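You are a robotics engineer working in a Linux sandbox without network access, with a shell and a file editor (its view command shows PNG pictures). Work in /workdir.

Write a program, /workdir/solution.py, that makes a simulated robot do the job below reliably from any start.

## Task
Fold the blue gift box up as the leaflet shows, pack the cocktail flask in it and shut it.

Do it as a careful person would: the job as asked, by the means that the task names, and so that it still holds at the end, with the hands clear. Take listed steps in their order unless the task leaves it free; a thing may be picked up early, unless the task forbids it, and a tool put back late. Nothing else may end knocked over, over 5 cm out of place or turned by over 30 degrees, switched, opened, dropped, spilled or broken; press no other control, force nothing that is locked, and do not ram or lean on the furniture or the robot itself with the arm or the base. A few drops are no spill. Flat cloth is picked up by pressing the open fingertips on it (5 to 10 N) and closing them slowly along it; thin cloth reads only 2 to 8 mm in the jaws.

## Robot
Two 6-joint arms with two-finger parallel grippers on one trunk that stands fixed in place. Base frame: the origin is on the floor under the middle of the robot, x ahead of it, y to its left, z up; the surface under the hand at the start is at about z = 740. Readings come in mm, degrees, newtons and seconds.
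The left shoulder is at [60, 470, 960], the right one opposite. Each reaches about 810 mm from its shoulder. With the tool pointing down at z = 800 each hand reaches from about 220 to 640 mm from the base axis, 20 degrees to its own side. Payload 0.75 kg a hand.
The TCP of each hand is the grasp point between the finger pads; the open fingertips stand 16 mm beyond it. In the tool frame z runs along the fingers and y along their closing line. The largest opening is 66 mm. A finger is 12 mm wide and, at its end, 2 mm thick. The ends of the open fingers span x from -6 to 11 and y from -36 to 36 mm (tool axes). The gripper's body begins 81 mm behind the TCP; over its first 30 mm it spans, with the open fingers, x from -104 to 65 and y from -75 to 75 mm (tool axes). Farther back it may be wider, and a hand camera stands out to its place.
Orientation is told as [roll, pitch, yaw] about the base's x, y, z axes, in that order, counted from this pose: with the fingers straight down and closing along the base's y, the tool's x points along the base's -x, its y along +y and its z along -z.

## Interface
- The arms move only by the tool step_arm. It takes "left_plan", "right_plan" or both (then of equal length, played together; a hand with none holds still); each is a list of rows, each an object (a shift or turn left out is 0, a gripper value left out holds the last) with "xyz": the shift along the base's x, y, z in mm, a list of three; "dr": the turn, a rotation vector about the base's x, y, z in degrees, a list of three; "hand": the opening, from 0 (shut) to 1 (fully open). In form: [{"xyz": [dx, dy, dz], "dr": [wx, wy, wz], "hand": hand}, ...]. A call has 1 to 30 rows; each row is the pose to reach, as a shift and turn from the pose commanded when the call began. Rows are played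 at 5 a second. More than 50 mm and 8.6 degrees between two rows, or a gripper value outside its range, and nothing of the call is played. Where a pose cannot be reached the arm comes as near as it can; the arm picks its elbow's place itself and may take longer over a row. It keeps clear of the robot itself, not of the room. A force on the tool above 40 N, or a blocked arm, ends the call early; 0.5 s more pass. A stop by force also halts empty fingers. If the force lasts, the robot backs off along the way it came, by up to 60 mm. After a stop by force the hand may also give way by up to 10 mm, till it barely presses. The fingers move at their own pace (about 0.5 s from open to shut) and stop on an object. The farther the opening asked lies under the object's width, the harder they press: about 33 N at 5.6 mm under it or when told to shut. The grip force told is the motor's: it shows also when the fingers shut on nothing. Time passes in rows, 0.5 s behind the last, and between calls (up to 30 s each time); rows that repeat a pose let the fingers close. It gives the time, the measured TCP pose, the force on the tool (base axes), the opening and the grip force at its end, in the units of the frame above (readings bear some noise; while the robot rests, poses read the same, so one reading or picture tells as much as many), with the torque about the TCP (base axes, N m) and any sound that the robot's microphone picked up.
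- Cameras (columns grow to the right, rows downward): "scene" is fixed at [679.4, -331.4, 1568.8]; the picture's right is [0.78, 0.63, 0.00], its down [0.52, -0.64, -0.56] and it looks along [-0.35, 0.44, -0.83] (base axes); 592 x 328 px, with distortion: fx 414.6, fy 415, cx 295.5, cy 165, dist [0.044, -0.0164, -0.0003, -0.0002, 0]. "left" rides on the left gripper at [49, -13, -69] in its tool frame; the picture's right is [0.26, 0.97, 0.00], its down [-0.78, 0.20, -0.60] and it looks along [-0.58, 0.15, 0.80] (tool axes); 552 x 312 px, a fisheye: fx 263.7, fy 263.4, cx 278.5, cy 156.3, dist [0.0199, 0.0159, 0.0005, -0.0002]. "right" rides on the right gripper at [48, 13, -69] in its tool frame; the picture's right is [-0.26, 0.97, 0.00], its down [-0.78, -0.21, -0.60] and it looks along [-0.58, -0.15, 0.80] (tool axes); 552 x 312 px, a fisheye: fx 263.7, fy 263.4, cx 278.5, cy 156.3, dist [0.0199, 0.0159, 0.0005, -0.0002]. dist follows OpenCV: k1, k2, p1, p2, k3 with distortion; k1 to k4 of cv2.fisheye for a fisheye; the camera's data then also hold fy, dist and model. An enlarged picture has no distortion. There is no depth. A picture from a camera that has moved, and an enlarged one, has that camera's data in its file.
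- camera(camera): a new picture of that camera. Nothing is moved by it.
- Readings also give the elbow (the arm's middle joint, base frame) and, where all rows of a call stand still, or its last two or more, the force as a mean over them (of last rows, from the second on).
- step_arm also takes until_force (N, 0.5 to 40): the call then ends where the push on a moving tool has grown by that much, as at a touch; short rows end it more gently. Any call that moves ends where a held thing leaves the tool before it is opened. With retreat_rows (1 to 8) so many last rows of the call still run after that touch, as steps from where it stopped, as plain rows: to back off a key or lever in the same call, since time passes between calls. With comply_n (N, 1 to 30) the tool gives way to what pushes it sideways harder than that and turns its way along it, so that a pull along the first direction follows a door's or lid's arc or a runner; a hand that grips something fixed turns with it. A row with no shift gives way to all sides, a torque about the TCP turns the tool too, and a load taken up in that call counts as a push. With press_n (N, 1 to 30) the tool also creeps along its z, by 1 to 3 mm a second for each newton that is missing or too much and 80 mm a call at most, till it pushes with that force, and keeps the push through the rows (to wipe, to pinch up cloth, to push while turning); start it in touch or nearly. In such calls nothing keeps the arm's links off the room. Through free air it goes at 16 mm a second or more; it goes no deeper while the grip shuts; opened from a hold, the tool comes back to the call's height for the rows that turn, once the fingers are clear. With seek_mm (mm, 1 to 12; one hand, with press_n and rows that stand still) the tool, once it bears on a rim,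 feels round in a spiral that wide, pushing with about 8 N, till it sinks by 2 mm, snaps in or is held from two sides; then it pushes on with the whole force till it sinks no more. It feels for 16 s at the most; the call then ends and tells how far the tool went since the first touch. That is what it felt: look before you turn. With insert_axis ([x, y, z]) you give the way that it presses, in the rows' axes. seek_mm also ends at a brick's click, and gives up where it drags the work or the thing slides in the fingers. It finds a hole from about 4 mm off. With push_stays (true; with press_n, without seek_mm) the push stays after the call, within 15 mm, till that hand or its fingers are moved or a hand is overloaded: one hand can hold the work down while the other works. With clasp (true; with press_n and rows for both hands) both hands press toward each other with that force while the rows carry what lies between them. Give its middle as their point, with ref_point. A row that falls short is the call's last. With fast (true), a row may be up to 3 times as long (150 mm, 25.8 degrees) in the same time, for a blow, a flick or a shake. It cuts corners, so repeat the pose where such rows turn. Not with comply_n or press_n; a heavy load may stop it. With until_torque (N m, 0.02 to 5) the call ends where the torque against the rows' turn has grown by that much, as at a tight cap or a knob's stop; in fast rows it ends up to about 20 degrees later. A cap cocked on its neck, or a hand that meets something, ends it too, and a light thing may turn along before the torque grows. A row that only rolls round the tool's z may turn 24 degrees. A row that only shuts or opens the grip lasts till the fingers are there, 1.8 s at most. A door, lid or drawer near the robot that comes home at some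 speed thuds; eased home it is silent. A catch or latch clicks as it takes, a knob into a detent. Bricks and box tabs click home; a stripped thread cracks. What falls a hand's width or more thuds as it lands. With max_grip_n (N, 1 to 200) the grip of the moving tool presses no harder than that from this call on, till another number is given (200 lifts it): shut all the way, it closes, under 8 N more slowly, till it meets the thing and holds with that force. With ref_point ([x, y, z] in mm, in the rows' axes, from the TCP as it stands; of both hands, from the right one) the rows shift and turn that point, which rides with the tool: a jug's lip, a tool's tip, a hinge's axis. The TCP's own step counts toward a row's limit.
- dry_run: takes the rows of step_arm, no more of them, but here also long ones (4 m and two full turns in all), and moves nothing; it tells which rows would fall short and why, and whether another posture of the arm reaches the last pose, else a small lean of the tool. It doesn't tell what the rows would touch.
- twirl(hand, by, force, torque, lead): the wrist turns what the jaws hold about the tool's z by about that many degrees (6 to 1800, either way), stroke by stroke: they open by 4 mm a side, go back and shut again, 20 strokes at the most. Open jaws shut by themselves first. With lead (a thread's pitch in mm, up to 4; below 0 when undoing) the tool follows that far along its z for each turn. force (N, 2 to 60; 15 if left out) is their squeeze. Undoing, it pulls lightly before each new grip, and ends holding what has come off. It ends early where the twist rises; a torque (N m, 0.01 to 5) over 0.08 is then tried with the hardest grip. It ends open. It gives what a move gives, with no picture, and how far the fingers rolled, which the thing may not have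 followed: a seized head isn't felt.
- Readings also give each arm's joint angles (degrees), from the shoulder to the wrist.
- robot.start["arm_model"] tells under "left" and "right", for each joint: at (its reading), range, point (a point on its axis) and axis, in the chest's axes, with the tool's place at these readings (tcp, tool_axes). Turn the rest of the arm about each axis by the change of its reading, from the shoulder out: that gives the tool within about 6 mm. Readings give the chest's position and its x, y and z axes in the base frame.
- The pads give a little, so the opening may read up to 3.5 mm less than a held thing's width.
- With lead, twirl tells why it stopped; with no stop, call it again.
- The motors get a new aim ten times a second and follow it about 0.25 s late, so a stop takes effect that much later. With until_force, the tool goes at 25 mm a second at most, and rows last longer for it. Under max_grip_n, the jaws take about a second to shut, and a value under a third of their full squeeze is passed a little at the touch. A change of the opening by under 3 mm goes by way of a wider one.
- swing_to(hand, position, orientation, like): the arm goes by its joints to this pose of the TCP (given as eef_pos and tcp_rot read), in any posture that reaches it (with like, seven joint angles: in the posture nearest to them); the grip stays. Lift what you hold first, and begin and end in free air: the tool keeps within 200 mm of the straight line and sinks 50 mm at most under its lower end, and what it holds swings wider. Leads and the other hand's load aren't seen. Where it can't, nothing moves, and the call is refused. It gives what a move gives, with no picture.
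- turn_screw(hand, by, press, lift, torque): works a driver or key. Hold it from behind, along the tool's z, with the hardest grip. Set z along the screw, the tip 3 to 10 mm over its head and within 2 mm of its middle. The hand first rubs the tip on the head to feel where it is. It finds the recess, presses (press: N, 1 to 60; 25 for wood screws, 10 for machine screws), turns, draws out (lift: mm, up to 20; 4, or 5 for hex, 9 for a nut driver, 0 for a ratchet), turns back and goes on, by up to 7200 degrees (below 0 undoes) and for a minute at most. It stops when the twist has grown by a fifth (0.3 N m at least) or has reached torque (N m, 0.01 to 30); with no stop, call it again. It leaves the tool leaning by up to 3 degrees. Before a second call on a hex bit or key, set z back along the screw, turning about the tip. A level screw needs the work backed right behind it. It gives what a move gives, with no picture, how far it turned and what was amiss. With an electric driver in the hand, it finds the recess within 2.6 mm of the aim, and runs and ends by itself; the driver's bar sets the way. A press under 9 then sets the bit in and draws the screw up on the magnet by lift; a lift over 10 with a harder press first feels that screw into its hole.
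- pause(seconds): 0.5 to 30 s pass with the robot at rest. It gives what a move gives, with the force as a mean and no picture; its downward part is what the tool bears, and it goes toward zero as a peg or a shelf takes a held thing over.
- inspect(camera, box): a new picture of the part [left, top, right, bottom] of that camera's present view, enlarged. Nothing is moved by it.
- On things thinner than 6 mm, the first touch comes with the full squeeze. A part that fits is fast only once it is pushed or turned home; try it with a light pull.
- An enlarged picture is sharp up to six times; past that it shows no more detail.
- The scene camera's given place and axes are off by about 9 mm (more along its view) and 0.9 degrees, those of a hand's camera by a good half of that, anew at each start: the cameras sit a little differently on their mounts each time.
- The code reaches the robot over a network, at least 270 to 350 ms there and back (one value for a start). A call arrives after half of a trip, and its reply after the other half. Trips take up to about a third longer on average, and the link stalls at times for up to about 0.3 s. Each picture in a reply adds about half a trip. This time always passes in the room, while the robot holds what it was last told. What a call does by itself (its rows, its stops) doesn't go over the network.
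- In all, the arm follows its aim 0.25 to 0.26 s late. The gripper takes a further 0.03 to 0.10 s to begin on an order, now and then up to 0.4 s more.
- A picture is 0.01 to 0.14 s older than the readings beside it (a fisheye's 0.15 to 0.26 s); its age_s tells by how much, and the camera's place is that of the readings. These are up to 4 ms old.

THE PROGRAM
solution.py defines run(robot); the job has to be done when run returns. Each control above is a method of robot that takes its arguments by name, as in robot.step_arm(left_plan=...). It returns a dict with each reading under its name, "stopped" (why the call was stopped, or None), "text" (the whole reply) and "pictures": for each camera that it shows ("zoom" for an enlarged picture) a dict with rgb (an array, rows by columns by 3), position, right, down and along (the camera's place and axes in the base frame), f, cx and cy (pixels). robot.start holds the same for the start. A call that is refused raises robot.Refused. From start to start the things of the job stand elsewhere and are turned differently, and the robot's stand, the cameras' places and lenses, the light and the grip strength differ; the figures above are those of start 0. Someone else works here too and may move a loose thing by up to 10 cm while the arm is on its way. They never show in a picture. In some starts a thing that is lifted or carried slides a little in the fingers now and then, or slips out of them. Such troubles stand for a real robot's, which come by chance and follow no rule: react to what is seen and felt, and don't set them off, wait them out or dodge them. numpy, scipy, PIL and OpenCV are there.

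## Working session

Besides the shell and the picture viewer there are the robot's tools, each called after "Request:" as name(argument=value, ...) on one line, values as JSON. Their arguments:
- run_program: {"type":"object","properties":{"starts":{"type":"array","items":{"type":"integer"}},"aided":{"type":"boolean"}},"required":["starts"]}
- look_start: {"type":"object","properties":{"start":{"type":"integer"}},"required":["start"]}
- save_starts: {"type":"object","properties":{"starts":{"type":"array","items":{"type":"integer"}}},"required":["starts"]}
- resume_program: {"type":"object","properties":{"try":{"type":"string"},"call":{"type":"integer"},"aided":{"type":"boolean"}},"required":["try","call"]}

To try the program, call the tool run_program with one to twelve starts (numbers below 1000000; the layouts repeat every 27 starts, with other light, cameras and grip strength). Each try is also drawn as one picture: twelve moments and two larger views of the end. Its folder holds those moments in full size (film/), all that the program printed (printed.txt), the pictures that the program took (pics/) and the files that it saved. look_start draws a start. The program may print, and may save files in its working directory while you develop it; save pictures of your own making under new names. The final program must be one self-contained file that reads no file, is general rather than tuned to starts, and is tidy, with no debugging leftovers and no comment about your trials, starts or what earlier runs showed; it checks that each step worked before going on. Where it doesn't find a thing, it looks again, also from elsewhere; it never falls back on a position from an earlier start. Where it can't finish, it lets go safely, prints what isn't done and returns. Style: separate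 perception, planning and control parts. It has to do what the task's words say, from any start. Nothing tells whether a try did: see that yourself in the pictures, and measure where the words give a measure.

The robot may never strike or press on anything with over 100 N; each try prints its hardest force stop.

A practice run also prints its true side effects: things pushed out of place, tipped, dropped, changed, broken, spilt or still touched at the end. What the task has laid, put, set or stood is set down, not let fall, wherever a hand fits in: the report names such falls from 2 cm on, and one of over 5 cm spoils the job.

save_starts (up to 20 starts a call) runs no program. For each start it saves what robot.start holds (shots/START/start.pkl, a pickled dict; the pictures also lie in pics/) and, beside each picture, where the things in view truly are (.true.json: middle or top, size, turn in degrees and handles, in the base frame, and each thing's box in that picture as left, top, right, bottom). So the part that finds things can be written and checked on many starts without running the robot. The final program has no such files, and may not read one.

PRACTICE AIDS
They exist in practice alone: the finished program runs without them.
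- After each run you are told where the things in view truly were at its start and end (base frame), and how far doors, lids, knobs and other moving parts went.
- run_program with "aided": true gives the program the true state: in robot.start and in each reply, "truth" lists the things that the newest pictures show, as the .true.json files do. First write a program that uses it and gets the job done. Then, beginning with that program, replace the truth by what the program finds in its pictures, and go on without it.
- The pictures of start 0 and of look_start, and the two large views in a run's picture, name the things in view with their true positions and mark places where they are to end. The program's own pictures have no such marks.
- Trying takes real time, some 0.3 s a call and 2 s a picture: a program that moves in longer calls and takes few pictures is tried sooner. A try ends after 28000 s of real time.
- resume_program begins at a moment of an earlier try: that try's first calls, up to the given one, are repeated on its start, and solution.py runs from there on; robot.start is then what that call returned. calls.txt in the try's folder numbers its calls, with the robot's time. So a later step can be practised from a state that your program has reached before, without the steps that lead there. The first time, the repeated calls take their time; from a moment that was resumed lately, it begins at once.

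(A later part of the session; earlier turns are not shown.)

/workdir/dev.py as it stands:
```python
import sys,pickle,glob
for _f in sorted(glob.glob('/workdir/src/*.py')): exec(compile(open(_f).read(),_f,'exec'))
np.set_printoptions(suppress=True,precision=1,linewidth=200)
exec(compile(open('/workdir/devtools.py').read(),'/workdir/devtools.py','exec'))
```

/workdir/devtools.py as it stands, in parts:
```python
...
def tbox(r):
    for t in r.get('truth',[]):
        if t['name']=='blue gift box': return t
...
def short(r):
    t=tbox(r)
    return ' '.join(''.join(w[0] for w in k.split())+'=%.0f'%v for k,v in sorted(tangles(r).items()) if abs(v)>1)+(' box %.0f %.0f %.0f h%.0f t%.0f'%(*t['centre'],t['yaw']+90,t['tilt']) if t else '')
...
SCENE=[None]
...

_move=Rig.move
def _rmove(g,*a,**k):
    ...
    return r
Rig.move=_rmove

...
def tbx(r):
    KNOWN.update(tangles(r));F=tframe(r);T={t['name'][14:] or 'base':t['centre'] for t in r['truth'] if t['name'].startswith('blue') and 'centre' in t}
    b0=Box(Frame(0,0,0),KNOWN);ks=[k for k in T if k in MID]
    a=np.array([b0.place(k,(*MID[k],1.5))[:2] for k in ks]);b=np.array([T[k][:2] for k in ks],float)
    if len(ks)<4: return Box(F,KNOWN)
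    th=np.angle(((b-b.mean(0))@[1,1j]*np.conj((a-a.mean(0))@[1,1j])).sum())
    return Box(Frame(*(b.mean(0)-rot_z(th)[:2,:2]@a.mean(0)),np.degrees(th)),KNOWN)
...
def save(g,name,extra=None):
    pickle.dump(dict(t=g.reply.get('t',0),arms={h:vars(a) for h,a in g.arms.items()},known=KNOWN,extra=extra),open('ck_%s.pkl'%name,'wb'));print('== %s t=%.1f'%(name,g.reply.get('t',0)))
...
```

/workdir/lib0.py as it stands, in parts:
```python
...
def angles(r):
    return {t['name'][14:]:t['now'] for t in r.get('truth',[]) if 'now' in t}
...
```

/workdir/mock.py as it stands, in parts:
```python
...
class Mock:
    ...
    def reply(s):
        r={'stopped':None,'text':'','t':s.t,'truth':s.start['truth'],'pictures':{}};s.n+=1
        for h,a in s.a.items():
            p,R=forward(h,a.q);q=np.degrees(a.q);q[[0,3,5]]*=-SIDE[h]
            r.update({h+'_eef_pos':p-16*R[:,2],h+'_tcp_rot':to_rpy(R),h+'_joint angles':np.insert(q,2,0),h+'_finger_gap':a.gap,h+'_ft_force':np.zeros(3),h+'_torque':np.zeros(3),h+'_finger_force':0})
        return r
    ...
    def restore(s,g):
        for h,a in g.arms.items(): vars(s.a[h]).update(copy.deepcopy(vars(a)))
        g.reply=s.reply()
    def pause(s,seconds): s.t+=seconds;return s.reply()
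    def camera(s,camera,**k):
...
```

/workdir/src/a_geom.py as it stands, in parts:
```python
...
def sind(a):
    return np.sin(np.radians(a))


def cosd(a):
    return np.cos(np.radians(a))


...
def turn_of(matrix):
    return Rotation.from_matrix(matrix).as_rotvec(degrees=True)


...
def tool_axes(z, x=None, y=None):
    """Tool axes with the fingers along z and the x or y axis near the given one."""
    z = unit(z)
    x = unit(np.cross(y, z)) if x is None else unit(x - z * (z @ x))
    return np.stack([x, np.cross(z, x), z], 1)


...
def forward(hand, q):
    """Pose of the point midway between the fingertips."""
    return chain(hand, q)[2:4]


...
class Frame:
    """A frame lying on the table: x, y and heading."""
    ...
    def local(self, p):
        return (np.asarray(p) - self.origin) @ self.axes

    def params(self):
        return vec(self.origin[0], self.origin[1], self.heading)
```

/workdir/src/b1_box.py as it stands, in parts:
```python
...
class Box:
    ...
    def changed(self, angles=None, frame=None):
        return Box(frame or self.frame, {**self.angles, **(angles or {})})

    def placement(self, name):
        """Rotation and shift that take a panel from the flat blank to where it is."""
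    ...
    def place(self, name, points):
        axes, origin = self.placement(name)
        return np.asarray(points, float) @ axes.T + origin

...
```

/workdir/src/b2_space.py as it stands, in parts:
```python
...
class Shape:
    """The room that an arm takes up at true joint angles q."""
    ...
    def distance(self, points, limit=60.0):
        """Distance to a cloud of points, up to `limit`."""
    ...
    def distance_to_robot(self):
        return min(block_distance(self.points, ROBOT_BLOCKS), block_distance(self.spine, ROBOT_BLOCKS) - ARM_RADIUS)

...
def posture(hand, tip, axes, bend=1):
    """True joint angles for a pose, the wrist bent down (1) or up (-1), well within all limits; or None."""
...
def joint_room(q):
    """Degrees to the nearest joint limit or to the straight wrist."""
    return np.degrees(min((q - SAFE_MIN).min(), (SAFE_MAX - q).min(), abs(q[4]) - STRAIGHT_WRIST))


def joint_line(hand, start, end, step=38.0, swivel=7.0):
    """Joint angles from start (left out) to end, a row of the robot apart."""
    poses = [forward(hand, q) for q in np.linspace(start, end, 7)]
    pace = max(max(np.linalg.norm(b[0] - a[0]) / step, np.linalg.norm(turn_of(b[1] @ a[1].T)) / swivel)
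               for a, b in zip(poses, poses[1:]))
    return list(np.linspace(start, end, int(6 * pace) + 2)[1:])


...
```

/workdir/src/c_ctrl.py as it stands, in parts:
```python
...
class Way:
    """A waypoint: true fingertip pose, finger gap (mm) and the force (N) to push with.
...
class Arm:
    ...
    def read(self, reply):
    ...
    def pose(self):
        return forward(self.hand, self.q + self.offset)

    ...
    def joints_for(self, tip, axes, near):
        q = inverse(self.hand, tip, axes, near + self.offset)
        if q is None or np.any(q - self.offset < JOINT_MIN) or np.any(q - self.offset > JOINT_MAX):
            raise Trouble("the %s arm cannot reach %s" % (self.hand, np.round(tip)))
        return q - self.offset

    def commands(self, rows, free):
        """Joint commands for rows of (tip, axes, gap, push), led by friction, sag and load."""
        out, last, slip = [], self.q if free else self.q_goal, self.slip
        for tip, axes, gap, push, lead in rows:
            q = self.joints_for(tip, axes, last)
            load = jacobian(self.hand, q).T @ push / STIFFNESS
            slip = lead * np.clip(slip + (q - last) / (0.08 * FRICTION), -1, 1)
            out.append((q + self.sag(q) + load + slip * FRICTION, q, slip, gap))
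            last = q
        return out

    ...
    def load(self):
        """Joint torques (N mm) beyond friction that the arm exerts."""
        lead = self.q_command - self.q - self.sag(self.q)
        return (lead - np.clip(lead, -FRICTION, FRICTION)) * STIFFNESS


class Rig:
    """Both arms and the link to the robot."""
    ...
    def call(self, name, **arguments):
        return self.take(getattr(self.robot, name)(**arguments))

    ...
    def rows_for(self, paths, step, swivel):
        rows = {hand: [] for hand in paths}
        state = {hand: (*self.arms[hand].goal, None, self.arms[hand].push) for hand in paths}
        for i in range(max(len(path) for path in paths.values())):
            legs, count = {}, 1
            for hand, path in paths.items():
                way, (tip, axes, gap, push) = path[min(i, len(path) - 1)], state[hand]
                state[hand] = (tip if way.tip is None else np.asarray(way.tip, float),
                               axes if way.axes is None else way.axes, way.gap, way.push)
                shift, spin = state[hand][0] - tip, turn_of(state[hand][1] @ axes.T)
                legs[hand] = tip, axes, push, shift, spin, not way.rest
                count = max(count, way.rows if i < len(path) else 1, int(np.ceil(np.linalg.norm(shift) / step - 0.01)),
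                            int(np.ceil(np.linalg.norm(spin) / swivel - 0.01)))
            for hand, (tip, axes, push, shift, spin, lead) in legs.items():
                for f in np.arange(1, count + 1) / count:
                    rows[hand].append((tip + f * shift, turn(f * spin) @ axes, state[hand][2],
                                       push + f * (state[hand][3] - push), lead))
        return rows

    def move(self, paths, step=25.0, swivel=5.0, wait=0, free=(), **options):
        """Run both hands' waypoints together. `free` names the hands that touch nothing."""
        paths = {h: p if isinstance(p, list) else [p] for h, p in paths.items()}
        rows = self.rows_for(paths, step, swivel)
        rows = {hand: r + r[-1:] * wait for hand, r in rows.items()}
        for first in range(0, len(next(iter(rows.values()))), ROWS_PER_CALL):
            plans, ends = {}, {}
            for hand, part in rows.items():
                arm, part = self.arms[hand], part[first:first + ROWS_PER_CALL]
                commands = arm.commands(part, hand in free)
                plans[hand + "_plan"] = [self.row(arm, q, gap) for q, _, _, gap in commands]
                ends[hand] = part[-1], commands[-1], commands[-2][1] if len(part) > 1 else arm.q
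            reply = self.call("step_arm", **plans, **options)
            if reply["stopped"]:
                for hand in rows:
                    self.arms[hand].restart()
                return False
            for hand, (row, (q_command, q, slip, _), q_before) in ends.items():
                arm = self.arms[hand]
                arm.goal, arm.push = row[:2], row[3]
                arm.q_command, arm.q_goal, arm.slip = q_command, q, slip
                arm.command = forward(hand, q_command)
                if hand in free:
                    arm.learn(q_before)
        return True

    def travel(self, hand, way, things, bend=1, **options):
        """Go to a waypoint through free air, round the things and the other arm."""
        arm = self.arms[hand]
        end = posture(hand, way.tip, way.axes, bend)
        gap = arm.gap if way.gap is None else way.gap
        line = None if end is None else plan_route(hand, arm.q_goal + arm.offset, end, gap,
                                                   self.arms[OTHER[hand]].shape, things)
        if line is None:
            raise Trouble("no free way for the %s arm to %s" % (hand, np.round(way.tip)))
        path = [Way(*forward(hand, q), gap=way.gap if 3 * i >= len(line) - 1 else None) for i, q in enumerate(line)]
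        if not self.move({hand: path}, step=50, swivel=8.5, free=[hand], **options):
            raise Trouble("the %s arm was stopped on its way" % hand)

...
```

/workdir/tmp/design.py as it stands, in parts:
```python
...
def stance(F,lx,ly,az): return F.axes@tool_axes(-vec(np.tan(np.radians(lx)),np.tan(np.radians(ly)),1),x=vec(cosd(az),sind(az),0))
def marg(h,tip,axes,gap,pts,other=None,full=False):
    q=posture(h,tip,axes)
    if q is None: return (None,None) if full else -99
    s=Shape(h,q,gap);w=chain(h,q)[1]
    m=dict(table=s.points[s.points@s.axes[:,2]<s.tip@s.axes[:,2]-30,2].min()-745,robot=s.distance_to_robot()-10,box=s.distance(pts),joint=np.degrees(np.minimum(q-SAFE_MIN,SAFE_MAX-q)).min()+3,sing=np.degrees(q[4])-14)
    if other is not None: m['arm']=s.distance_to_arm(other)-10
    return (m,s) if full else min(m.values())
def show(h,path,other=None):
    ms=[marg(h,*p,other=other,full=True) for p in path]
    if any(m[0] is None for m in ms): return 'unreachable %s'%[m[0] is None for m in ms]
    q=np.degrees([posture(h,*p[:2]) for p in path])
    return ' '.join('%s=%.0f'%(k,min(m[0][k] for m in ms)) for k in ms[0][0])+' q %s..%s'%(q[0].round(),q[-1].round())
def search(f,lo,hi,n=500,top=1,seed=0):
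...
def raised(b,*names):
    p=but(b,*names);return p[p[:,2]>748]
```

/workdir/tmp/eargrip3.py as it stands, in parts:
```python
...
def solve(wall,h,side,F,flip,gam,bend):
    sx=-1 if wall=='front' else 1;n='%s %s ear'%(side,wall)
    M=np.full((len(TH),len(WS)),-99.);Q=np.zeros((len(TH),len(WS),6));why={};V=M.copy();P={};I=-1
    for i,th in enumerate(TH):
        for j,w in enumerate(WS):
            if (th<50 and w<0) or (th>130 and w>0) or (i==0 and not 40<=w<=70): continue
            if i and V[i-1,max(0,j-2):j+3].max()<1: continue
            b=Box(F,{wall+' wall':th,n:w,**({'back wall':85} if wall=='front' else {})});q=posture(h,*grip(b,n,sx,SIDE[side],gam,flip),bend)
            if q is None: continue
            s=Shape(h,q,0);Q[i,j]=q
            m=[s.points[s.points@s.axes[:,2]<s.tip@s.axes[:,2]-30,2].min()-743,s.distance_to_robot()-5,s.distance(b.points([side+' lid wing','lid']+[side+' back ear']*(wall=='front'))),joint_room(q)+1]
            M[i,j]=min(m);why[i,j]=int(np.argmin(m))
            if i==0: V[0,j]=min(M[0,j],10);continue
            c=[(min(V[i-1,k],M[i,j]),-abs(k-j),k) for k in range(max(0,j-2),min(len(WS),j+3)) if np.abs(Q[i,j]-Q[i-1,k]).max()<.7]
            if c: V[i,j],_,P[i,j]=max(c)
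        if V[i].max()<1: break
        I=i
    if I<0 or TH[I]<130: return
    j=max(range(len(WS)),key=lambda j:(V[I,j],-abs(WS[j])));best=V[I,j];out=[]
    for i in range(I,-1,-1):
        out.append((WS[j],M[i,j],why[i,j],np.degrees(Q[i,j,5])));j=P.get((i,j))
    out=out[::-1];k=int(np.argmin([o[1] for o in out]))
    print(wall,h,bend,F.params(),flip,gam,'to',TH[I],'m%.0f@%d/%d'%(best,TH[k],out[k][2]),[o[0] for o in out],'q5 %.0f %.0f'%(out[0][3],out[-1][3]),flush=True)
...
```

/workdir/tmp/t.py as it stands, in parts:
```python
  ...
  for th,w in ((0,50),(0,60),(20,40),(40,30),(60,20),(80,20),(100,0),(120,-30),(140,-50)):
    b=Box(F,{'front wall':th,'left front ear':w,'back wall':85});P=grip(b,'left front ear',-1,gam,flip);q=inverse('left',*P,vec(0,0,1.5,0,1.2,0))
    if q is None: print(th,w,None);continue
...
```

```bash
cd /workdir; python3 - <<'E'
import json,glob
for s in range(27):
    T={}
    for f in glob.glob('shots/%d/pics/000_*.true.json'%s):
        for t in json.load(open(f))['things']:
            if not t['name'].startswith('blue gift box '): T[t['name']]=t
    print(s,[(k[:8],v.get('centre',v.get('top'))[:2],v.get('yaw'),v.get('size') if 'leaf' in k else '') for k,v in sorted(T.items())])
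E
cat tmp/maps.py
```

```text
0 [('blue gif', [323.0, 154.0], -82.0, ''), ('cocktail', [499.0, -77.0], 152.0, ''), ('leaflet', [484.0, 506.0], -38.0, [420.0, 193.0, 265.0])]
1 [('blue gif', [377.0, 21.0], -63.0, ''), ('cocktail', [625.0, -81.0], 167.0, '')]
2 [('blue gif', [345.0, 110.0], -14.0, ''), ('cocktail', [600.0, -119.0], -43.0, ''), ('leaflet', [659.0, 301.0], -53.0, [420.0, 193.0, 265.0])]
3 [('blue gif', [307.0, 38.0], -28.0, ''), ('cocktail', [610.0, -123.0], 51.0, '')]
4 [('blue gif', [302.0, 90.0], -64.0, ''), ('cocktail', [333.0, -138.0], 9.0, ''), ('leaflet', [648.0, 83.0], -109.0, [420.0, 193.0, 265.0])]
5 [('blue gif', [441.0, 75.0], 52.0, ''), ('cocktail', [349.0, -243.0], 48.0, '')]
6 [('blue gif', [337.0, 106.0], -46.0, ''), ('cocktail', [556.0, -93.0], 94.0, ''), ('leaflet', [601.0, 495.0], -37.0, [420.0, 193.0, 265.0])]
7 [('blue gif', [268.0, 176.0], -14.0, ''), ('cocktail', [581.0, -93.0], 52.0, ''), ('leaflet', [540.0, 413.0], -46.0, [420.0, 193.0, 265.0])]
8 [('blue gif', [328.0, 87.0], -94.0, ''), ('cocktail', [546.0, -92.0], -19.0, '')]
9 [('blue gif', [314.0, 98.0], -86.0, ''), ('cocktail', [482.0, -138.0], -127.0, '')]
10 [('blue gif', [313.0, 168.0], -38.0, ''), ('cocktail', [553.0, 86.0], 171.0, ''), ('leaflet', [620.0, 385.0], -43.0, [420.0, 193.0, 265.0])]
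11 [('blue gif', [276.0, 34.0], -48.0, ''), ('cocktail', [592.0, 53.0], 150.0, '')]
12 [('blue gif', [350.0, 83.0], -61.0, ''), ('cocktail', [551.0, -80.0], 117.0, '')]
13 [('blue gif', [295.0, 158.0], -11.0, ''), ('cocktail', [593.0, -15.0], -23.0, ''), ('leaflet', [613.0, 318.0], -60.0, [420.0, 193.0, 265.0])]
14 [('blue gif', [423.0, 28.0], -24.0, ''), ('cocktail', [571.0, -138.0], 176.0, '')]
15 [('blue gif', [355.0, 112.0], -94.0, ''), ('cocktail', [468.0, -98.0], -145.0, '')]
16 [('blue gif', [351.0, 129.0], -80.0, ''), ('cocktail', [499.0, -113.0], -14.0, '')]
17 [('blue gif', [354.0, 156.0], -72.0, ''), ('cocktail', [636.0, -67.0], 14.0, ''), ('leaflet', [641.0, 371.0], -41.0, [420.0, 193.0, 265.0])]
18 [('blue gif', [293.0, 114.0], -71.0, ''), ('cocktail', [450.0, -79.0], -98.0, '')]
19 [('blue gif', [259.0, 261.0], -30.0, ''), ('cocktail', [527.0, -45.0], -171.0, ''), ('leaflet', [582.0, 395.0], -60.0, [420.0, 193.0, 265.0])]
20 [('blue gif', [274.0, 130.0], -76.0, ''), ('cocktail', [482.0, -26.0], 131.0, '')]
21 [('blue gif', [309.0, 55.0], -74.0, ''), ('cocktail', [491.0, -91.0], -29.0, '')]
22 [('blue gif', [362.0, 147.0], -104.0, ''), ('cocktail', [416.0, -171.0], -66.0, '')]
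23 [('blue gif', [386.0, 81.0], -20.0, ''), ('cocktail', [343.0, -81.0], -53.0, '')]
24 [('blue gif', [271.0, 159.0], -71.0, ''), ('cocktail', [505.0, -29.0], -20.0, ''), ('leaflet', [502.0, 543.0], -48.0, [420.0, 193.0, 265.0])]
25 [('blue gif', [365.0, 58.0], -31.0, ''), ('cocktail', [637.0, 93.0], -133.0, ''), ('leaflet', [544.0, 420.0], -36.0, [420.0, 193.0, 265.0])]
26 [('blue gif', [336.0, 86.0], -73.0, ''), ('cocktail', [500.0, -146.0], -11.0, '')]
import sys;sys.path.insert(0,'.')
from vis0 import *
ims=[]
for s in range(27):
    d=pickle.load(open(f'shots/{s}/start.pkl','rb'));c=d['pictures']['scene']
    S=.27;gx=np.arange(900,0,-1/S);gy=np.arange(650,-500,-1/S);GX,GY=np.meshgrid(gx,gy,indexing='ij')
    uv=proj(c,(np.dstack([GX,GY,GX*0+740])-c['position'])@camR(c)).astype('f4')
    im=cv2.remap(c['rgb'][...,::-1].copy(),uv[...,0],uv[...,1],cv2.INTER_LINEAR);im=cv2.convertScaleAbs(im,alpha=1.3)
    px=lambda x,y:(int((650-y)*S),int((900-x)*S))
    for y in(470,-470): cv2.circle(im,px(60,y),int(600*S),(0,0,255),1)
    cv2.drawMarker(im,px(350,0),(0,255,255),0,8);cv2.line(im,px(180,600),px(180,-500),(255,255,255),1)
    cv2.putText(im,str(s),(5,20),0,.7,(0,255,255),2);ims.append(im)
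ims+=[ims[0]*0]*3
cv2.imwrite('tmp/a.png',np.vstack([np.hstack(ims[i:i+6]) for i in range(0,30,6)]))
```

```bash
cd /workdir; (python3 tmp/eargrip3.py front left "[(350,95,-30),(380,90,-15),(380,90,-25),(390,110,-20),(400,90,-10),(350,110,-40)]" > tmp/f.txt) &  python3 tmp/eargrip3.py back left "[(350,95,-30),(380,90,-15),(380,90,-25),(400,90,-10),(350,110,-40)]" > tmp/b.txt; wait; cat tmp/f.txt tmp/b.txt | grep -v " m[1-4]@"
```

```text
front left -1 [350.  95. -30.] 1 30 to 150 m10@80/0 [50, 40, 40, 30, 30, 20, 10, 10, 0, -20, -30, -30, -30, -30, -30, -30] q5 109 -113
front left -1 [350.  95. -30.] 1 38 to 150 m6@10/1 [50, 40, 30, 30, 20, 10, 0, -20, -30, -30, -30, -30, -30, -30, -30, -30] q5 123 -118
front left 1 [350.  95. -30.] -1 38 to 150 m8@150/2 [60, 50, 30, 30, 20, 10, 10, 10, 10, -10, -30, -50, -60, -60, -60, -60] q5 131 -148
front left -1 [380.  90. -25.] 1 30 to 150 m10@80/0 [50, 40, 40, 30, 30, 20, 10, 10, 0, -20, -30, -30, -30, -30, -30, -30] q5 108 -115
front left -1 [380.  90. -25.] 1 38 to 150 m7@150/2 [50, 40, 30, 30, 20, 10, 0, -10, -30, -30, -30, -30, -30, -30, -30, -30] q5 122 -121
front left 1 [380.  90. -25.] -1 38 to 150 m8@150/2 [60, 50, 30, 30, 20, 10, 10, 10, 10, -10, -30, -50, -50, -60, -60, -60] q5 131 -151
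front left -1 [390. 110. -20.] 1 30 to 150 m10@80/0 [50, 40, 40, 30, 30, 20, 10, 10, 0, -20, -30, -30, -30, -30, -30, -30] q5 112 -114
front left -1 [390. 110. -20.] 1 38 to 150 m7@10/1 [50, 40, 30, 30, 20, 10, 0, -20, -30, -30, -30, -30, -30, -30, -30, -30] q5 125 -120
front left 1 [390. 110. -20.] -1 38 to 150 m6@0/0 [50, 40, 30, 30, 20, 10, 10, 10, 0, -20, -30, -30, -30, -30, -30, -30] q5 125 -120
front left -1 [350. 110. -40.] 1 30 to 150 m10@80/0 [50, 40, 40, 30, 30, 20, 10, 10, 0, -20, -30, -30, -30, -30, -30, -30] q5 99 -112
front left -1 [350. 110. -40.] 1 38 to 150 m6@150/3 [50, 40, 30, 30, 20, 10, 0, -10, -30, -30, -30, -30, -30, -30, -30, -30] q5 114 -116
front left 1 [350. 110. -40.] -1 38 to 150 m9@150/2 [60, 50, 30, 30, 20, 10, 10, 10, 10, -10, -30, -50, -60, -70, -70, -70] q5 122 -153
```

```bash
cd /workdir; sed -i 's/joint=np.degrees(np.minimum(q-SAFE_MIN,SAFE_MAX-q)).min()+3,sing=np.degrees(q\[4\])-14)/joint=joint_room(q))/' tmp/design.py
cat > tmp/d1.py <<'E'
exec(open('/workdir/tmp/design.py').read())
F=Frame(405,100,-15);b=Box(F,{'back wall':84,'front wall':84})
for h in HANDS:
  s=SIDE[h]
  for wall,sx in(('front',-1),('back',1)):
    n='%s %s ear'%(h,wall);WS=(-50,-20,10,40,80,125)
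    PT={w:raised(b.changed({n:w-20}),n) for w in WS};TP={w:b.changed({n:w}).place(n,(sx*(51.5+25),s*(85+28),-8)) for w in WS}
    def path(lx,ly,az): return [(TP[w],stance(F,lx,ly,az),0,PT[w]) for w in WS]
    f=lambda *x:min(min(marg(h,*p) for p in path(*x)),15)-.03*np.hypot(x[0],x[1])
    for v,x in search(f,(-45,-60,-200),(45,60,200),250,2): print(n,v,x,show(h,path(*x)))
E
time python3 tmp/d1.py
```

```text
left front ear 13.8 [  4.  39. 200.] table=33 robot=113 box=15 joint=30 q [-21.  31. 118. -58.  48.  26.]..[-23.  36. 104. -53.  52.  16.]
left front ear 13.8 [  13.   39. -148.] table=27 robot=121 box=15 joint=26 q [-21.  34. 111. -50.  56.   7.]..[-22.  40.  96. -47.  61.  -2.]
left back ear 9.4 [ -7.  53. -13.] table=12 robot=158 box=11 joint=14 q [ -15.   52.   80.  -64.   63. -134.]..[ -18.   44.   97.  -70.   58. -126.]
left back ear 9.1 [-8. 54. -4.] table=11 robot=156 box=11 joint=14 q [ -15.   52.   81.  -65.   63. -139.]..[ -17.   45.   97.  -71.   58. -130.]
right front ear 13.4 [ 17. -48.  77.] table=15 robot=39 box=16 joint=15 q [ 54.  41. 104. 105.  27.  88.]..[ 48.  44.  93.  87.  30. 102.]
right front ear 10.9 [  2. -54. 180.] table=12 robot=25 box=15 joint=13 q [ 59.  40. 111. 147.  27. -70.]..[ 52.  43. 102. 128.  25. -54.]
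right back ear 8.7 [ -1. -53. 199.] table=11 robot=107 box=10 joint=12 q [ 40.  47.  92. 103.  28. -49.]..[ 47.  45.  96. 114.  24. -56.]
right back ear 4.8 [  14.  -58. -106.] table=6 robot=119 box=7 joint=15 q [ 36.  51.  88.  97.  40. -89.]..[ 43.  48.  93. 107.  36. -94.]
real	0m7.697s
user	0m7.599s
sys	0m0.151s
```

```bash
cd /workdir; cat > src/e_job.py <<'E'
# ----------------------------------------------------------------------------
# The job
# ----------------------------------------------------------------------------
def stance(frame, lean_x, lean_y, azimuth):
    """Tool axes for a hand leaning towards the box's X and Y, its camera side towards the azimuth."""
    z = -vec(np.tan(np.radians(lean_x)), np.tan(np.radians(lean_y)), 1)
    return frame.axes @ tool_axes(z, x=vec(cosd(azimuth), sind(azimuth), 0))


def clearance(hand, way, gap, things, bend=1):
    """The least room (mm, or degrees of a joint) that the arm has at a waypoint."""
    q = posture(hand, way.tip, way.axes, bend)
    if q is None:
        return -99.0
    shape = Shape(hand, q, gap)
    body = shape.points[(shape.points - shape.tip) @ shape.axes[:, 2] < -30]
    return min(body[:, 2].min() - TABLE_Z - 5, shape.distance_to_robot() - 10, shape.distance(things),
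               joint_room(q) + 3)


class Job:
    def __init__(self, robot):
        self.rig = Rig(robot)
        self.arms = self.rig.arms
        self.move = self.rig.move
        self.box = None

    def things(self):
        return self.box.points()

    def raised(self, box=None, without=()):
        points = (box or self.box).points([name for name in PANELS if name not in without])
        return points[points[:, 2] > TABLE_Z + 8]

    def go(self, hand, way, bend=1):
        self.rig.travel(hand, way, self.things(), bend, max_grip_n=200)

    def park(self, hand):
        self.go(hand, Way(vec(300, 290 * SIDE[hand], 930), tool_axes(-UP, x=vec(-1, 0, 0))))

    def back_off(self, hand, distance=60.0, gap=None):
        tip, axes = self.arms[hand].goal
        self.move({hand: [Way(tip), Way(tip + 6 * UP), Way(tip + 6 * UP - distance * axes[:, 2], gap=gap)]})

    def press(self, hand, point, axes, gap, force):
        """Set the fingertips on the card and press."""
        self.go(hand, Way(point + 10 * UP - 60 * axes[:, 2], axes, gap))
        self.move({hand: Way(point + 11 * UP)}, free=[hand])
        self.move({hand: [Way(point + UP), Way(point + UP, push=-force * UP, rest=True, rows=2)]}, step=6)

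    def hold(self, hand, x, y, stances, force=18.0):
        frame, things = self.box.frame, self.raised()
        point = frame(x, y, CARD)
        axes = max((stance(frame, *s) for s in stances), key=lambda a: clearance(hand, Way(point, a), 0, things))
        self.note("hold room %.0f" % clearance(hand, Way(point, axes), 0, things))
        self.press(hand, point, axes, 0, force)

    def slide(self, hand, target, spot, stances, gap=MAX_GAP):
        """Press two fingertips on the card and take the box along to a new place."""
        start = self.box.frame.params()
        frames = [Frame(*p) for p in np.linspace(start, target.params(), int(abs(target.heading - start[2]) / 8) + 2)]
        ends = [(f, self.raised(self.box.changed(frame=f))) for f in (frames[0], frames[-1])]
        best = max(stances, key=lambda s: min(clearance(hand, Way(f(*spot, CARD), stance(f, *s)), gap, things)
                                              for f, things in ends))
        self.press(hand, frames[0](*spot, CARD), stance(frames[0], *best), gap, 14)
        self.move({hand: [Way(f(*spot, CARD + 1), stance(f, *best), push=-14 * UP) for f in frames[1:]]}, step=15)
        self.note("slid", hand)
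        self.move({hand: Way(push=-5 * UP, rows=3)})
        self.note("eased", hand)
        self.back_off(hand)

    def pinch(self, hand, name, x, roll, squeeze=9.0, tilt=38.0, bend=1):
        """Lift a flat flap: one finger presses before its crease, the other takes its edge up."""
        arm, panel, frame = self.arms[hand], PANELS[name], self.box.frame
        hinge, out = frame(x, panel.hinge[1], 0), frame.dir(panel.outward)
        length = panel.length + 2.5 * (name.endswith("inner wall") and abs(x) < 14)

        def way(lean, along, z, span=MAX_GAP, force=0.0, **more):
            axes = tool_axes(-out * sind(lean) - UP * cosd(lean), y=out * roll)
            inner = hinge + along * out + z * UP
            return Way(inner + axes[:, 1] * roll * span / 2, axes, push=-force * UP, at=inner, **more)

        inner = length + 4 - MAX_GAP
        self.go(hand, way(3, inner, 66, gap=MAX_GAP), bend)
        self.move({hand: way(3, inner, 22)}, free=[hand])
        self.move({hand: way(3, inner, 7)}, free=[hand])
        self.move({hand: [way(2.3, inner, 4), way(2, inner, 2.5, rest=True),
                          way(2, inner, 2.5, force=24, rest=True, rows=3)]}, step=4)
        self.move({hand: way(2, inner + 1, 2.5, 63, 24, gap=40, rest=True, rows=5)}, max_grip_n=squeeze)
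        inner = (arm.tip - arm.pose[1][:, 1] * roll * arm.gap / 2 - hinge) @ out
        for lean in (5, 20, tilt):
            self.move({hand: way(-lean, inner, 3, arm.gap - 0.5, 24 * (1 - lean / 150))}, swivel=2.5)
            if arm.gap < 40:
                break
        self.note("pinched", hand)
        span = arm.gap
        self.move({hand: [way(-lean, inner, 5, span, gap=span + 3.5, rows=2), way(-lean, inner, 14, span, gap=MAX_GAP),
                          way(-lean / 2, inner, 70, span)]}, max_grip_n=200)
        self.note("let go")

    def fold_wall(self, wall, peak, seconds):
        """Take the wall by its left ear and fold it well past upright, since the crease springs back."""
        hand, ear, name, sx = "left", "left %s ear" % wall, wall + " wall", 1 if wall == "back" else -1
        bend, box = sx, self.box
        turns = (0, 20, 40, 60, 80, 90, 100, 110, 120, 130, 140, 160)
        ears = ((55, 38, 28, 18, 12, -5, -22, -38, -48, -55, -60, -62) if sx > 0 else
                (50, 40, 28, 15, 0, -15, -25, -30, -30, -30, -30, -30))

        def way(angle, back=0.0, below=0.0, ear_angle=None, **more):
            axes, origin = box.changed({name: angle, ear: np.interp(angle, turns, ears) if ear_angle is None
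                                        else ear_angle}).placement(ear)
            z = -vec(sx * sind(30), cosd(30), 0)
            tip = vec(sx * 84.5, 103, CARD / 2 - below) - back * z
            return Way(axes @ tip + origin, axes @ tool_axes(z, y=-sx * UP), **more)

        self.go(hand, way(0, 60, 5, gap=56), bend)
        self.move({hand: way(0, 25, 5)}, free=[hand])
        self.move({hand: way(0, 8, 3)}, step=10)
        self.note("in", hand)
        self.move({hand: way(0, 0, 0, gap=0, rows=5)})
        self.note("gripped", hand)
        self.move({hand: [way(a) for a in np.linspace(0, peak, 28)[1:]] + [way(peak, rest=True)]})
        self.note("peak", hand)
        self.rig.call("pause", seconds=seconds)
        self.note("held", hand)
        loose = 0.6 * ears[-1]
        self.move({hand: [way(a, ear_angle=np.interp(a, (95, peak), (loose, np.interp(peak, turns, ears))))
                          for a in np.linspace(peak, 86, 12)[1:]]})
        self.note("back", hand)
        self.move({hand: [way(86, ear_angle=loose, gap=30, rows=2), way(86, 60, ear_angle=loose)]})
        self.note("off")

    def fold_ear(self, hand, wall, lean, peak=125.0):
        name, box = "%s %s ear" % (hand, wall), self.box
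        spot = vec((1 if wall == "back" else -1) * 76.5, SIDE[hand] * 113, -7)
        axes = stance(box.frame, *lean)

        def tip(angle):
            return box.changed({name: angle}).place(name, spot)

        first = box.angles[name] - 25
        self.go(hand, Way(tip(first) - 50 * axes[:, 2], axes, 0))
        self.move({hand: Way(tip(first))}, free=[hand])
        self.move({hand: [Way(tip(a)) for a in np.linspace(first, peak, 14)[1:]] + [Way(rest=True, rows=15)]})
        self.note("ear", hand)
        self.move({hand: [Way(tip(a)) for a in np.linspace(peak, 50, 6)[1:]] + [Way(tip(50) - 50 * axes[:, 2])]})
        self.note("off")
E
cat >> devtools.py <<'E'
def _look(j): j.box=tbx(j.rig.reply)
def _note(j,t,h=None):
    g=j.rig;r=g.reply;F=tbx(r).frame if tbox(r) else j.box.frame;s=''
    if h: A=g.arms[h];s='%s e%s %.1f F%s g%.1f'%(F.local(A.tip),F.local(A.tip)-F.local(A.goal[0]),np.linalg.norm(turn_of(A.pose[1]@A.goal[1].T)),(A.force@F.axes).round(),A.gap)
    print(t,s,short(r),r['stopped'] or '',*[l for l in r['text'].split('\n') if 'sound' in l or 'heard' in l or 'short' in l])
Job.look=_look;Job.note=_note
def calls(run,name):
    t=pickle.load(open(glob.glob('/workdir/runs/%s*/ck_%s.pkl'%(run,name))[0],'rb'))['t']
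    return [l for l in open(glob.glob('/workdir/runs/%s*/calls.txt'%run)[0]) if abs(float(l.split()[1])-t)<.2]
def resume(robot,run,name,st=9):
    j=Job(robot);load(j.rig,run,name);SCENE[0]=pickle.load(open('/workdir/shots/%d/start.pkl'%st,'rb'))['pictures']['scene'];j.look();return j
L,R='left','right'
E
python3 - <<'E'
s=open('/workdir/mock.py').read()
s=s.replace("        g.reply=s.reply()\n","""        if os.path.exists('/workdir/tmp/mockbox.txt'): s.setbox(*eval(open('/workdir/tmp/mockbox.txt').read()))
        g.reply=s.reply()
    def setbox(s,p,ang={}):
        s.ang={**getattr(s,'ang',{}),**ang};s.start['truth']=[dict(name='blue gift box',centre=[p[0],p[1],741],yaw=p[2]-90,tilt=0)]+[dict(name='blue gift box '+k,now=v) for k,v in s.ang.items()]
""")
open('/workdir/mock.py','w').write(s)
E
cat >> devtools.py <<'E'
def expect(j,p,ang={}):
    r=j.rig.robot
    if type(r).__name__=='Mock': r.setbox(p or j.box.frame.params(),ang);j.rig.reply=r.reply()
    j.look()
E
cat > solution.py <<'E'
exec(open('/workdir/dev.py').read())
def run(robot):
    j=resume(robot,'036','off');g=j.rig;expect(j,(348,90,25),{'back wall':82,'left back ear':-18})
    P2=Frame(405,100,-15)
    for i in range(2):
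        j.slide(L,P2,(-15,0),[(-20,0,180),(-10,0,0)]);expect(j,(405,100,-15));j.note('moved')
        if np.abs(j.box.frame.params()-P2.params()).max()<4: break
    save(g,'p2')
    j.pinch(L,'left front ear',-72,-1,tilt=45);expect(j,None,{'left front ear':25});save(g,'pinch')
    j.fold_wall('front',146,25);expect(j,None,{'front wall':84,'left front ear':-18});save(g,'front')
    j.hold(R,0,-105,[(0,-30,a) for a in(-90,180,90)])
    j.fold_ear(L,'front',(0,15,0));expect(j,None,{'left front ear':70})
    j.fold_ear(L,'back',(-7,53,-10));expect(j,None,{'left back ear':70})
    j.back_off(R);save(g,'lefts')
    j.hold(L,0,105,[(0,30,a) for a in(-90,180,90,0)])
    j.fold_ear(R,'front',(0,-20,180));expect(j,None,{'right front ear':70})
    j.fold_ear(R,'back',(0,-53,195));expect(j,None,{'right back ear':70})
    j.back_off(L);save(g,'ears')
E
python3 mock.py 9 2>&1 | cut -c1-150| tail -50; tail -2 runs/036_start9/calls.txt
```

```text
slid [ 39.9   8.5 -14.3] e[ -4.5  13.9 -18.3] 3.0 F[0. 0. 0.] g66.0 bw=82 lbe=-18 box 348 90 741 h25 t0 
eased [41.4  3.5 -5.2] e[-3.   8.9 -9.2] 1.7 F[0. 0. 0.] g66.0 bw=82 lbe=-18 box 348 90 741 h25 t0 
moved  bw=82 lbe=-18 box 405 100 741 h-15 t0 
== p2 t=18.3
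pinched [-85.4 100.8  -2.1] e[-13.4  -2.6 -19.1] 3.4 F[0. 0. 0.] g40.0 bw=82 lbe=-18 box 405 100 741 h-15 t0 
let go  bw=82 lbe=-18 box 405 100 741 h-15 t0 
== pinch t=39.8
in [-88.5 103.3  18.7] e[-0.  0. -0.] 0.0 F[0. 0. 0.] g56.0 bw=82 lbe=-18 lfe=25 box 405 100 741 h-15 t0 
gripped [-84.5  96.6  15.3] e[-0. -0. -0.] 0.0 F[0. 0. 0.] g0.0 bw=82 lbe=-18 lfe=25 box 405 100 741 h-15 t0 
peak [-29.2 100.6  27.4] e[-0.  0. -0.] 0.0 F[0. 0. 0.] g0.0 bw=82 lbe=-18 lfe=25 box 405 100 741 h-15 t0 
held [-29.2 100.6  27.4] e[-0.  0. -0.] 0.0 F[0. 0. 0.] g0.0 bw=82 lbe=-18 lfe=25 box 405 100 741 h-15 t0 
back [-59.3 102.1  34.1] e[0.1 0.  0.1] 0.0 F[0. 0. 0.] g0.0 bw=82 lbe=-18 lfe=25 box 405 100 741 h-15 t0 
off  bw=82 lbe=-18 lfe=25 box 405 100 741 h-15 t0 
== front t=93.4
hold room 13  bw=82 fw=84 lbe=-18 lfe=-18 box 405 100 741 h-15 t0 
Traceback (most recent call last):
  File "/workdir/mock.py", line 49, in <module>
    m=Mock(st);runpy.run_path(sys.argv[2] if len(sys.argv)>2 else '/workdir/solution.py')['run'](m);print('MOCK done: %d calls %.0f s'%(m.n,m.t))
               ~~~~~~~~~~~~~~~~~~~~~~~~~~~~~~~~~~~~~~~~~~~~~~~~~~~~~~~~~~~~~~~~~~~~~~~~~~~~~~~~~^^^
  File "/workdir/solution.py", line 12, in run
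    j.fold_ear(L,'front',(0,15,0));expect(j,None,{'left front ear':70})
    ~~~~~~~~~~^^^^^^^^^^^^^^^^^^^^
  File "/workdir/src/e_job.py", line 142, in fold_ear
    self.go(hand, Way(tip(first) - 50 * axes[:, 2], axes, 0))
    ~~~~~~~^^^^^^^^^^^^^^^^^^^^^^^^^^^^^^^^^^^^^^^^^^^^^^^^^^
  File "/workdir/src/e_job.py", line 36, in go
    self.rig.travel(hand, way, self.things(), bend, max_grip_n=200)
    ~~~~~~~~~~~~~~~^^^^^^^^^^^^^^^^^^^^^^^^^^^^^^^^^^^^^^^^^^^^^^^^
  File "/workdir/src/c_ctrl.py", line 187, in travel
    raise Trouble("no free way for the %s arm to %s" % (hand, np.round(way.tip)))
<run_path>.Trouble: no free way for the left arm to [358. 229. 812.]
29 99.9 s step_arm
30 110.7 s pause
```

```bash
cd /workdir; python3 - <<'E'
s=open('src/e_job.py').read()
s=s.replace('''    def fold_ear(self, hand, wall, lean, peak=125.0):''','''    def fold_ear(self, hand, wall, stances, peak=125.0):''')
s=s.replace('''        axes = stance(box.frame, *lean)

        def tip(angle):
            return box.changed({name: angle}).place(name, spot)

        first = box.angles[name] - 25
''','''
        def tip(angle):
            return box.changed({name: angle}).place(name, spot)

        first, things = box.angles[name] - 25, self.raised(without=[name])
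        axes = self.best(hand, stances, [tip(a) for a in (first, 10, 40, 80, peak)], 0, things)
''')
s=s.replace('''        frame, things = self.box.frame, self.raised()
        point = frame(x, y, CARD)
        axes = max((stance(frame, *s) for s in stances), key=lambda a: clearance(hand, Way(point, a), 0, things))
        self.note("hold room %.0f" % clearance(hand, Way(point, axes), 0, things))
        self.press(hand, point, axes, 0, force)
''','''        point = self.box.frame(x, y, CARD)
        self.press(hand, point, self.best(hand, stances, [point], 0, self.raised()), 0, force)
''')
s=s.replace('''    def go(self''','''    def best(self, hand, stances, tips, gap, things, enough=10.0):
        """The first of the stances that leaves enough room at all these tips, or else the roomiest."""
        options = [stance(self.box.frame, *s) for s in stances]
        rooms = [min(enough, *(clearance(hand, Way(tip, axes), gap, things) for tip in tips)) for axes in options]
        self.note("stance %s %s" % (stances[int(np.argmax(rooms))], np.round(rooms)))
        return options[int(np.argmax(rooms))]

    def go(self''')
open('src/e_job.py','w').write(s)
s=open('solution.py').read()
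s=s.replace("(0,15,0))","[(lx,ly,a) for lx,ly in((0,15),(-10,25)) for a in(30,90,135,180,-90)])").replace("(-7,53,-10))","[(-7,53,-10)])").replace("(0,-20,180))","[(lx,-ly,-a) for lx,ly in((0,15),(-10,25)) for a in(30,90,135,180,-90)])").replace("(0,-53,195))","[(0,-53,195)])")
open('solution.py','w').write(s)
E
python3 mock.py 9 2>&1 | cut -c1-150| tail -22
```

```text
    j.fold_ear(L,'front',[(lx,ly,a) for lx,ly in((0,15),(-10,25)) for a in(30,90,135,180,-90)]);expect(j,None,{'left front ear':70})
    ~~~~~~~~~~^^^^^^^^^^^^^^^^^^^^^^^^^^^^^^^^^^^^^^^^^^^^^^^^^^^^^^^^^^^^^^^^^^^^^^^^^^^^^^^^^
  File "/workdir/src/e_job.py", line 146, in fold_ear
    self.go(hand, Way(tip(first) - 50 * axes[:, 2], axes, 0))
    ~~~~~~~^^^^^^^^^^^^^^^^^^^^^^^^^^^^^^^^^^^^^^^^^^^^^^^^^^
  File "/workdir/src/e_job.py", line 43, in go
    self.rig.travel(hand, way, self.things(), bend, max_grip_n=200)
    ~~~~~~~~~~~~~~~^^^^^^^^^^^^^^^^^^^^^^^^^^^^^^^^^^^^^^^^^^^^^^^^
  File "/workdir/src/c_ctrl.py", line 189, in travel
    if not self.move({hand: path}, step=50, swivel=8.5, free=[hand], **options):
           ~~~~~~~~~^^^^^^^^^^^^^^^^^^^^^^^^^^^^^^^^^^^^^^^^^^^^^^^^^^^^^^^^^^^
  File "/workdir/devtools.py", line 29, in _rmove
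    r=_move(g,*a,**k)
  File "/workdir/src/c_ctrl.py", line 165, in move
    reply = self.call("step_arm", **plans, **options)
  File "/workdir/src/c_ctrl.py", line 121, in call
    return self.take(getattr(self.robot, name)(**arguments))
                     ~~~~~~~~~~~~~~~~~~~~~~~~~^^^^^^^^^^^^^
  File "/workdir/mock.py", line 28, in step_arm
    if np.linalg.norm(d-last[h][0])>50*m or np.linalg.norm(turn_of(T@last[h][1].T))>8.6*m: raise s.Refused('row too long %s %d'%(h,i))
                                                                                           ^^^^^^^^^^^^^^^^^^^^^^^^^^^^^^^^^^^^^^^^^^^
Mock.Refused: row too long left 0
```

```bash
cd /workdir; python3 - <<'E'
s=open('src/b2_space.py').read()
s=s.replace('''    poses = [forward(hand, q) for q in np.linspace(start, end, 7)]
''','''    if start[4] * end[4] < 0 and np.abs(end - start)[[3, 5]].max() > 0.01:
        before, after = (start + (end - start) * start[4] / (start[4] - end[4]) for _ in range(2))
        before[4], after[4] = np.sign(start[4]) * STRAIGHT_WRIST, np.sign(end[4]) * STRAIGHT_WRIST
        return joint_line(hand, start, before) + joint_line(hand, before, after) + joint_line(hand, after, end)
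    poses = [forward(hand, q) for q in np.linspace(start, end, 7)]
''')
s=s.replace('''    return list(np.linspace(start, end, int(6 * pace) + 2)[1:])''','''    count = max(6 * pace, np.degrees(np.abs(end - start).max()) / 12)
    return list(np.linspace(start, end, int(count) + 2)[1:])''')
open('src/b2_space.py','w').write(s)
s=open('src/c_ctrl.py').read()
s=s.replace('''        for tip, axes, gap, push, lead in rows:
            q = self.joints_for(tip, axes, last)
''','''        for tip, axes, gap, push, lead, joints in rows:
            q = self.joints_for(tip, axes, last) if joints is None else joints - self.offset
''')
s=s.replace("push + f * (state[hand][3] - push), lead))","push + f * (state[hand][3] - push), lead, None))")
s=s.replace('''        rows = self.rows_for(paths, step, swivel)
        rows = {hand: r + r[-1:] * wait for hand, r in rows.items()}
        for first''','''        return self.play(self.rows_for(paths, step, swivel), free, **options)

    def play(self, rows, free, **options):
        for first''').replace("swivel=5.0, wait=0, free=()","swivel=5.0, free=()")
s=s.replace('''        path = [Way(*forward(hand, q), gap=way.gap if 3 * i >= len(line) - 1 else None) for i, q in enumerate(line)]
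        if not self.move({hand: path}, step=50, swivel=8.5, free=[hand], **options):
''','''        rows = [(*forward(hand, q), way.gap if 3 * i >= len(line) - 1 else None, np.zeros(6), True, q)
                for i, q in enumerate(line)]
        if not self.play({hand: rows}, [hand], **options):
''')
open('src/c_ctrl.py','w').write(s)
s=open('devtools.py').read()
s=s.replace("_move=Rig.move","_move=Rig.play").replace("Rig.move=_rmove","Rig.play=_rmove")
s=s.replace("s='%s e%s %.1f F%s g%.1f'%(","s='%s e%s %.1f F%s g%.1f'%(").replace("A.gap)\n    print(t,s,","A.gap);s+=' Q%s'%np.degrees(A.q-A.q_goal).round() if np.abs(A.q-A.q_goal).max()>.1 else ''\n    print(t,s,")
open('devtools.py','w').write(s)
E
python3 mock.py 9 2>&1 | cut -c1-150| tail -22
```

```text
peak [-29.2 100.6  27.4] e[-0.1  0.  -0. ] 0.0 F[0. 0. 0.] g0.0 bw=82 lbe=-18 lfe=25 box 405 100 741 h-15 t0 
held [-29.2 100.6  27.4] e[-0.1  0.  -0. ] 0.0 F[0. 0. 0.] g0.0 bw=82 lbe=-18 lfe=25 box 405 100 741 h-15 t0 
back [-59.3 102.1  34.1] e[0.1 0.  0.1] 0.0 F[0. 0. 0.] g0.0 bw=82 lbe=-18 lfe=25 box 405 100 741 h-15 t0 
off  bw=82 lbe=-18 lfe=25 box 405 100 741 h-15 t0 
== front t=94.8
stance (0, -30, -90) [10. 10.  8.]  bw=82 fw=84 lbe=-18 lfe=-18 box 405 100 741 h-15 t0 
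stance (0, 15, 30) [  8.   7.   1.   4.   7. -99.   5.   1.   6.   5.]  bw=82 fw=84 lbe=-18 lfe=-18 box 405 100 741 h-15 t0 
ear [-26.5  75.9  29.2] e[-0.  0. -0.] 0.0 F[0. 0. 0.] g0.0 bw=82 fw=84 lbe=-18 lfe=-18 box 405 100 741 h-15 t0 
off  bw=82 fw=84 lbe=-18 lfe=-18 box 405 100 741 h-15 t0 
stance (-7, 53, -10) [10.]  bw=82 fw=84 lbe=-18 lfe=70 box 405 100 741 h-15 t0 
ear [27.4 75.9 30.1] e[ 0.  0. -0.] 0.0 F[0. 0. 0.] g0.0 bw=82 fw=84 lbe=-18 lfe=70 box 405 100 741 h-15 t0 
off  bw=82 fw=84 lbe=-18 lfe=70 box 405 100 741 h-15 t0 
== lefts t=144.4
stance (0, 30, 180) [-0. -0. -0. -0.]  bw=82 fw=84 lbe=70 lfe=70 box 405 100 741 h-15 t0 
stance (0, -15, -90) [  4.  10.   1.   4.   6. -22.   5.   1.   6. -99.]  bw=82 fw=84 lbe=70 lfe=70 box 405 100 741 h-15 t0 
ear [-26.5 -75.9  29.3] e[-0.  0.  0.] 0.0 F[0. 0. 0.] g0.0 bw=82 fw=84 lbe=70 lfe=70 box 405 100 741 h-15 t0 
off  bw=82 fw=84 lbe=70 lfe=70 box 405 100 741 h-15 t0 
stance (0, -53, 195) [10.]  bw=82 fw=84 lbe=70 lfe=70 rfe=70 box 405 100 741 h-15 t0 
ear [ 27.4 -75.9  30.1] e[0. 0. 0.] 0.0 F[0. 0. 0.] g0.0 bw=82 fw=84 lbe=70 lfe=70 rfe=70 box 405 100 741 h-15 t0 
off  bw=82 fw=84 lbe=70 lfe=70 rfe=70 box 405 100 741 h-15 t0 
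== ears t=182.2
MOCK done: 60 calls 182 s
```

```bash
cd /workdir; sed -i 's/j.hold(L,0,105/j.hold(L,0,125/; s/j.hold(R,0,-105/j.hold(R,0,-115/' solution.py
```

```text
(no output)
```

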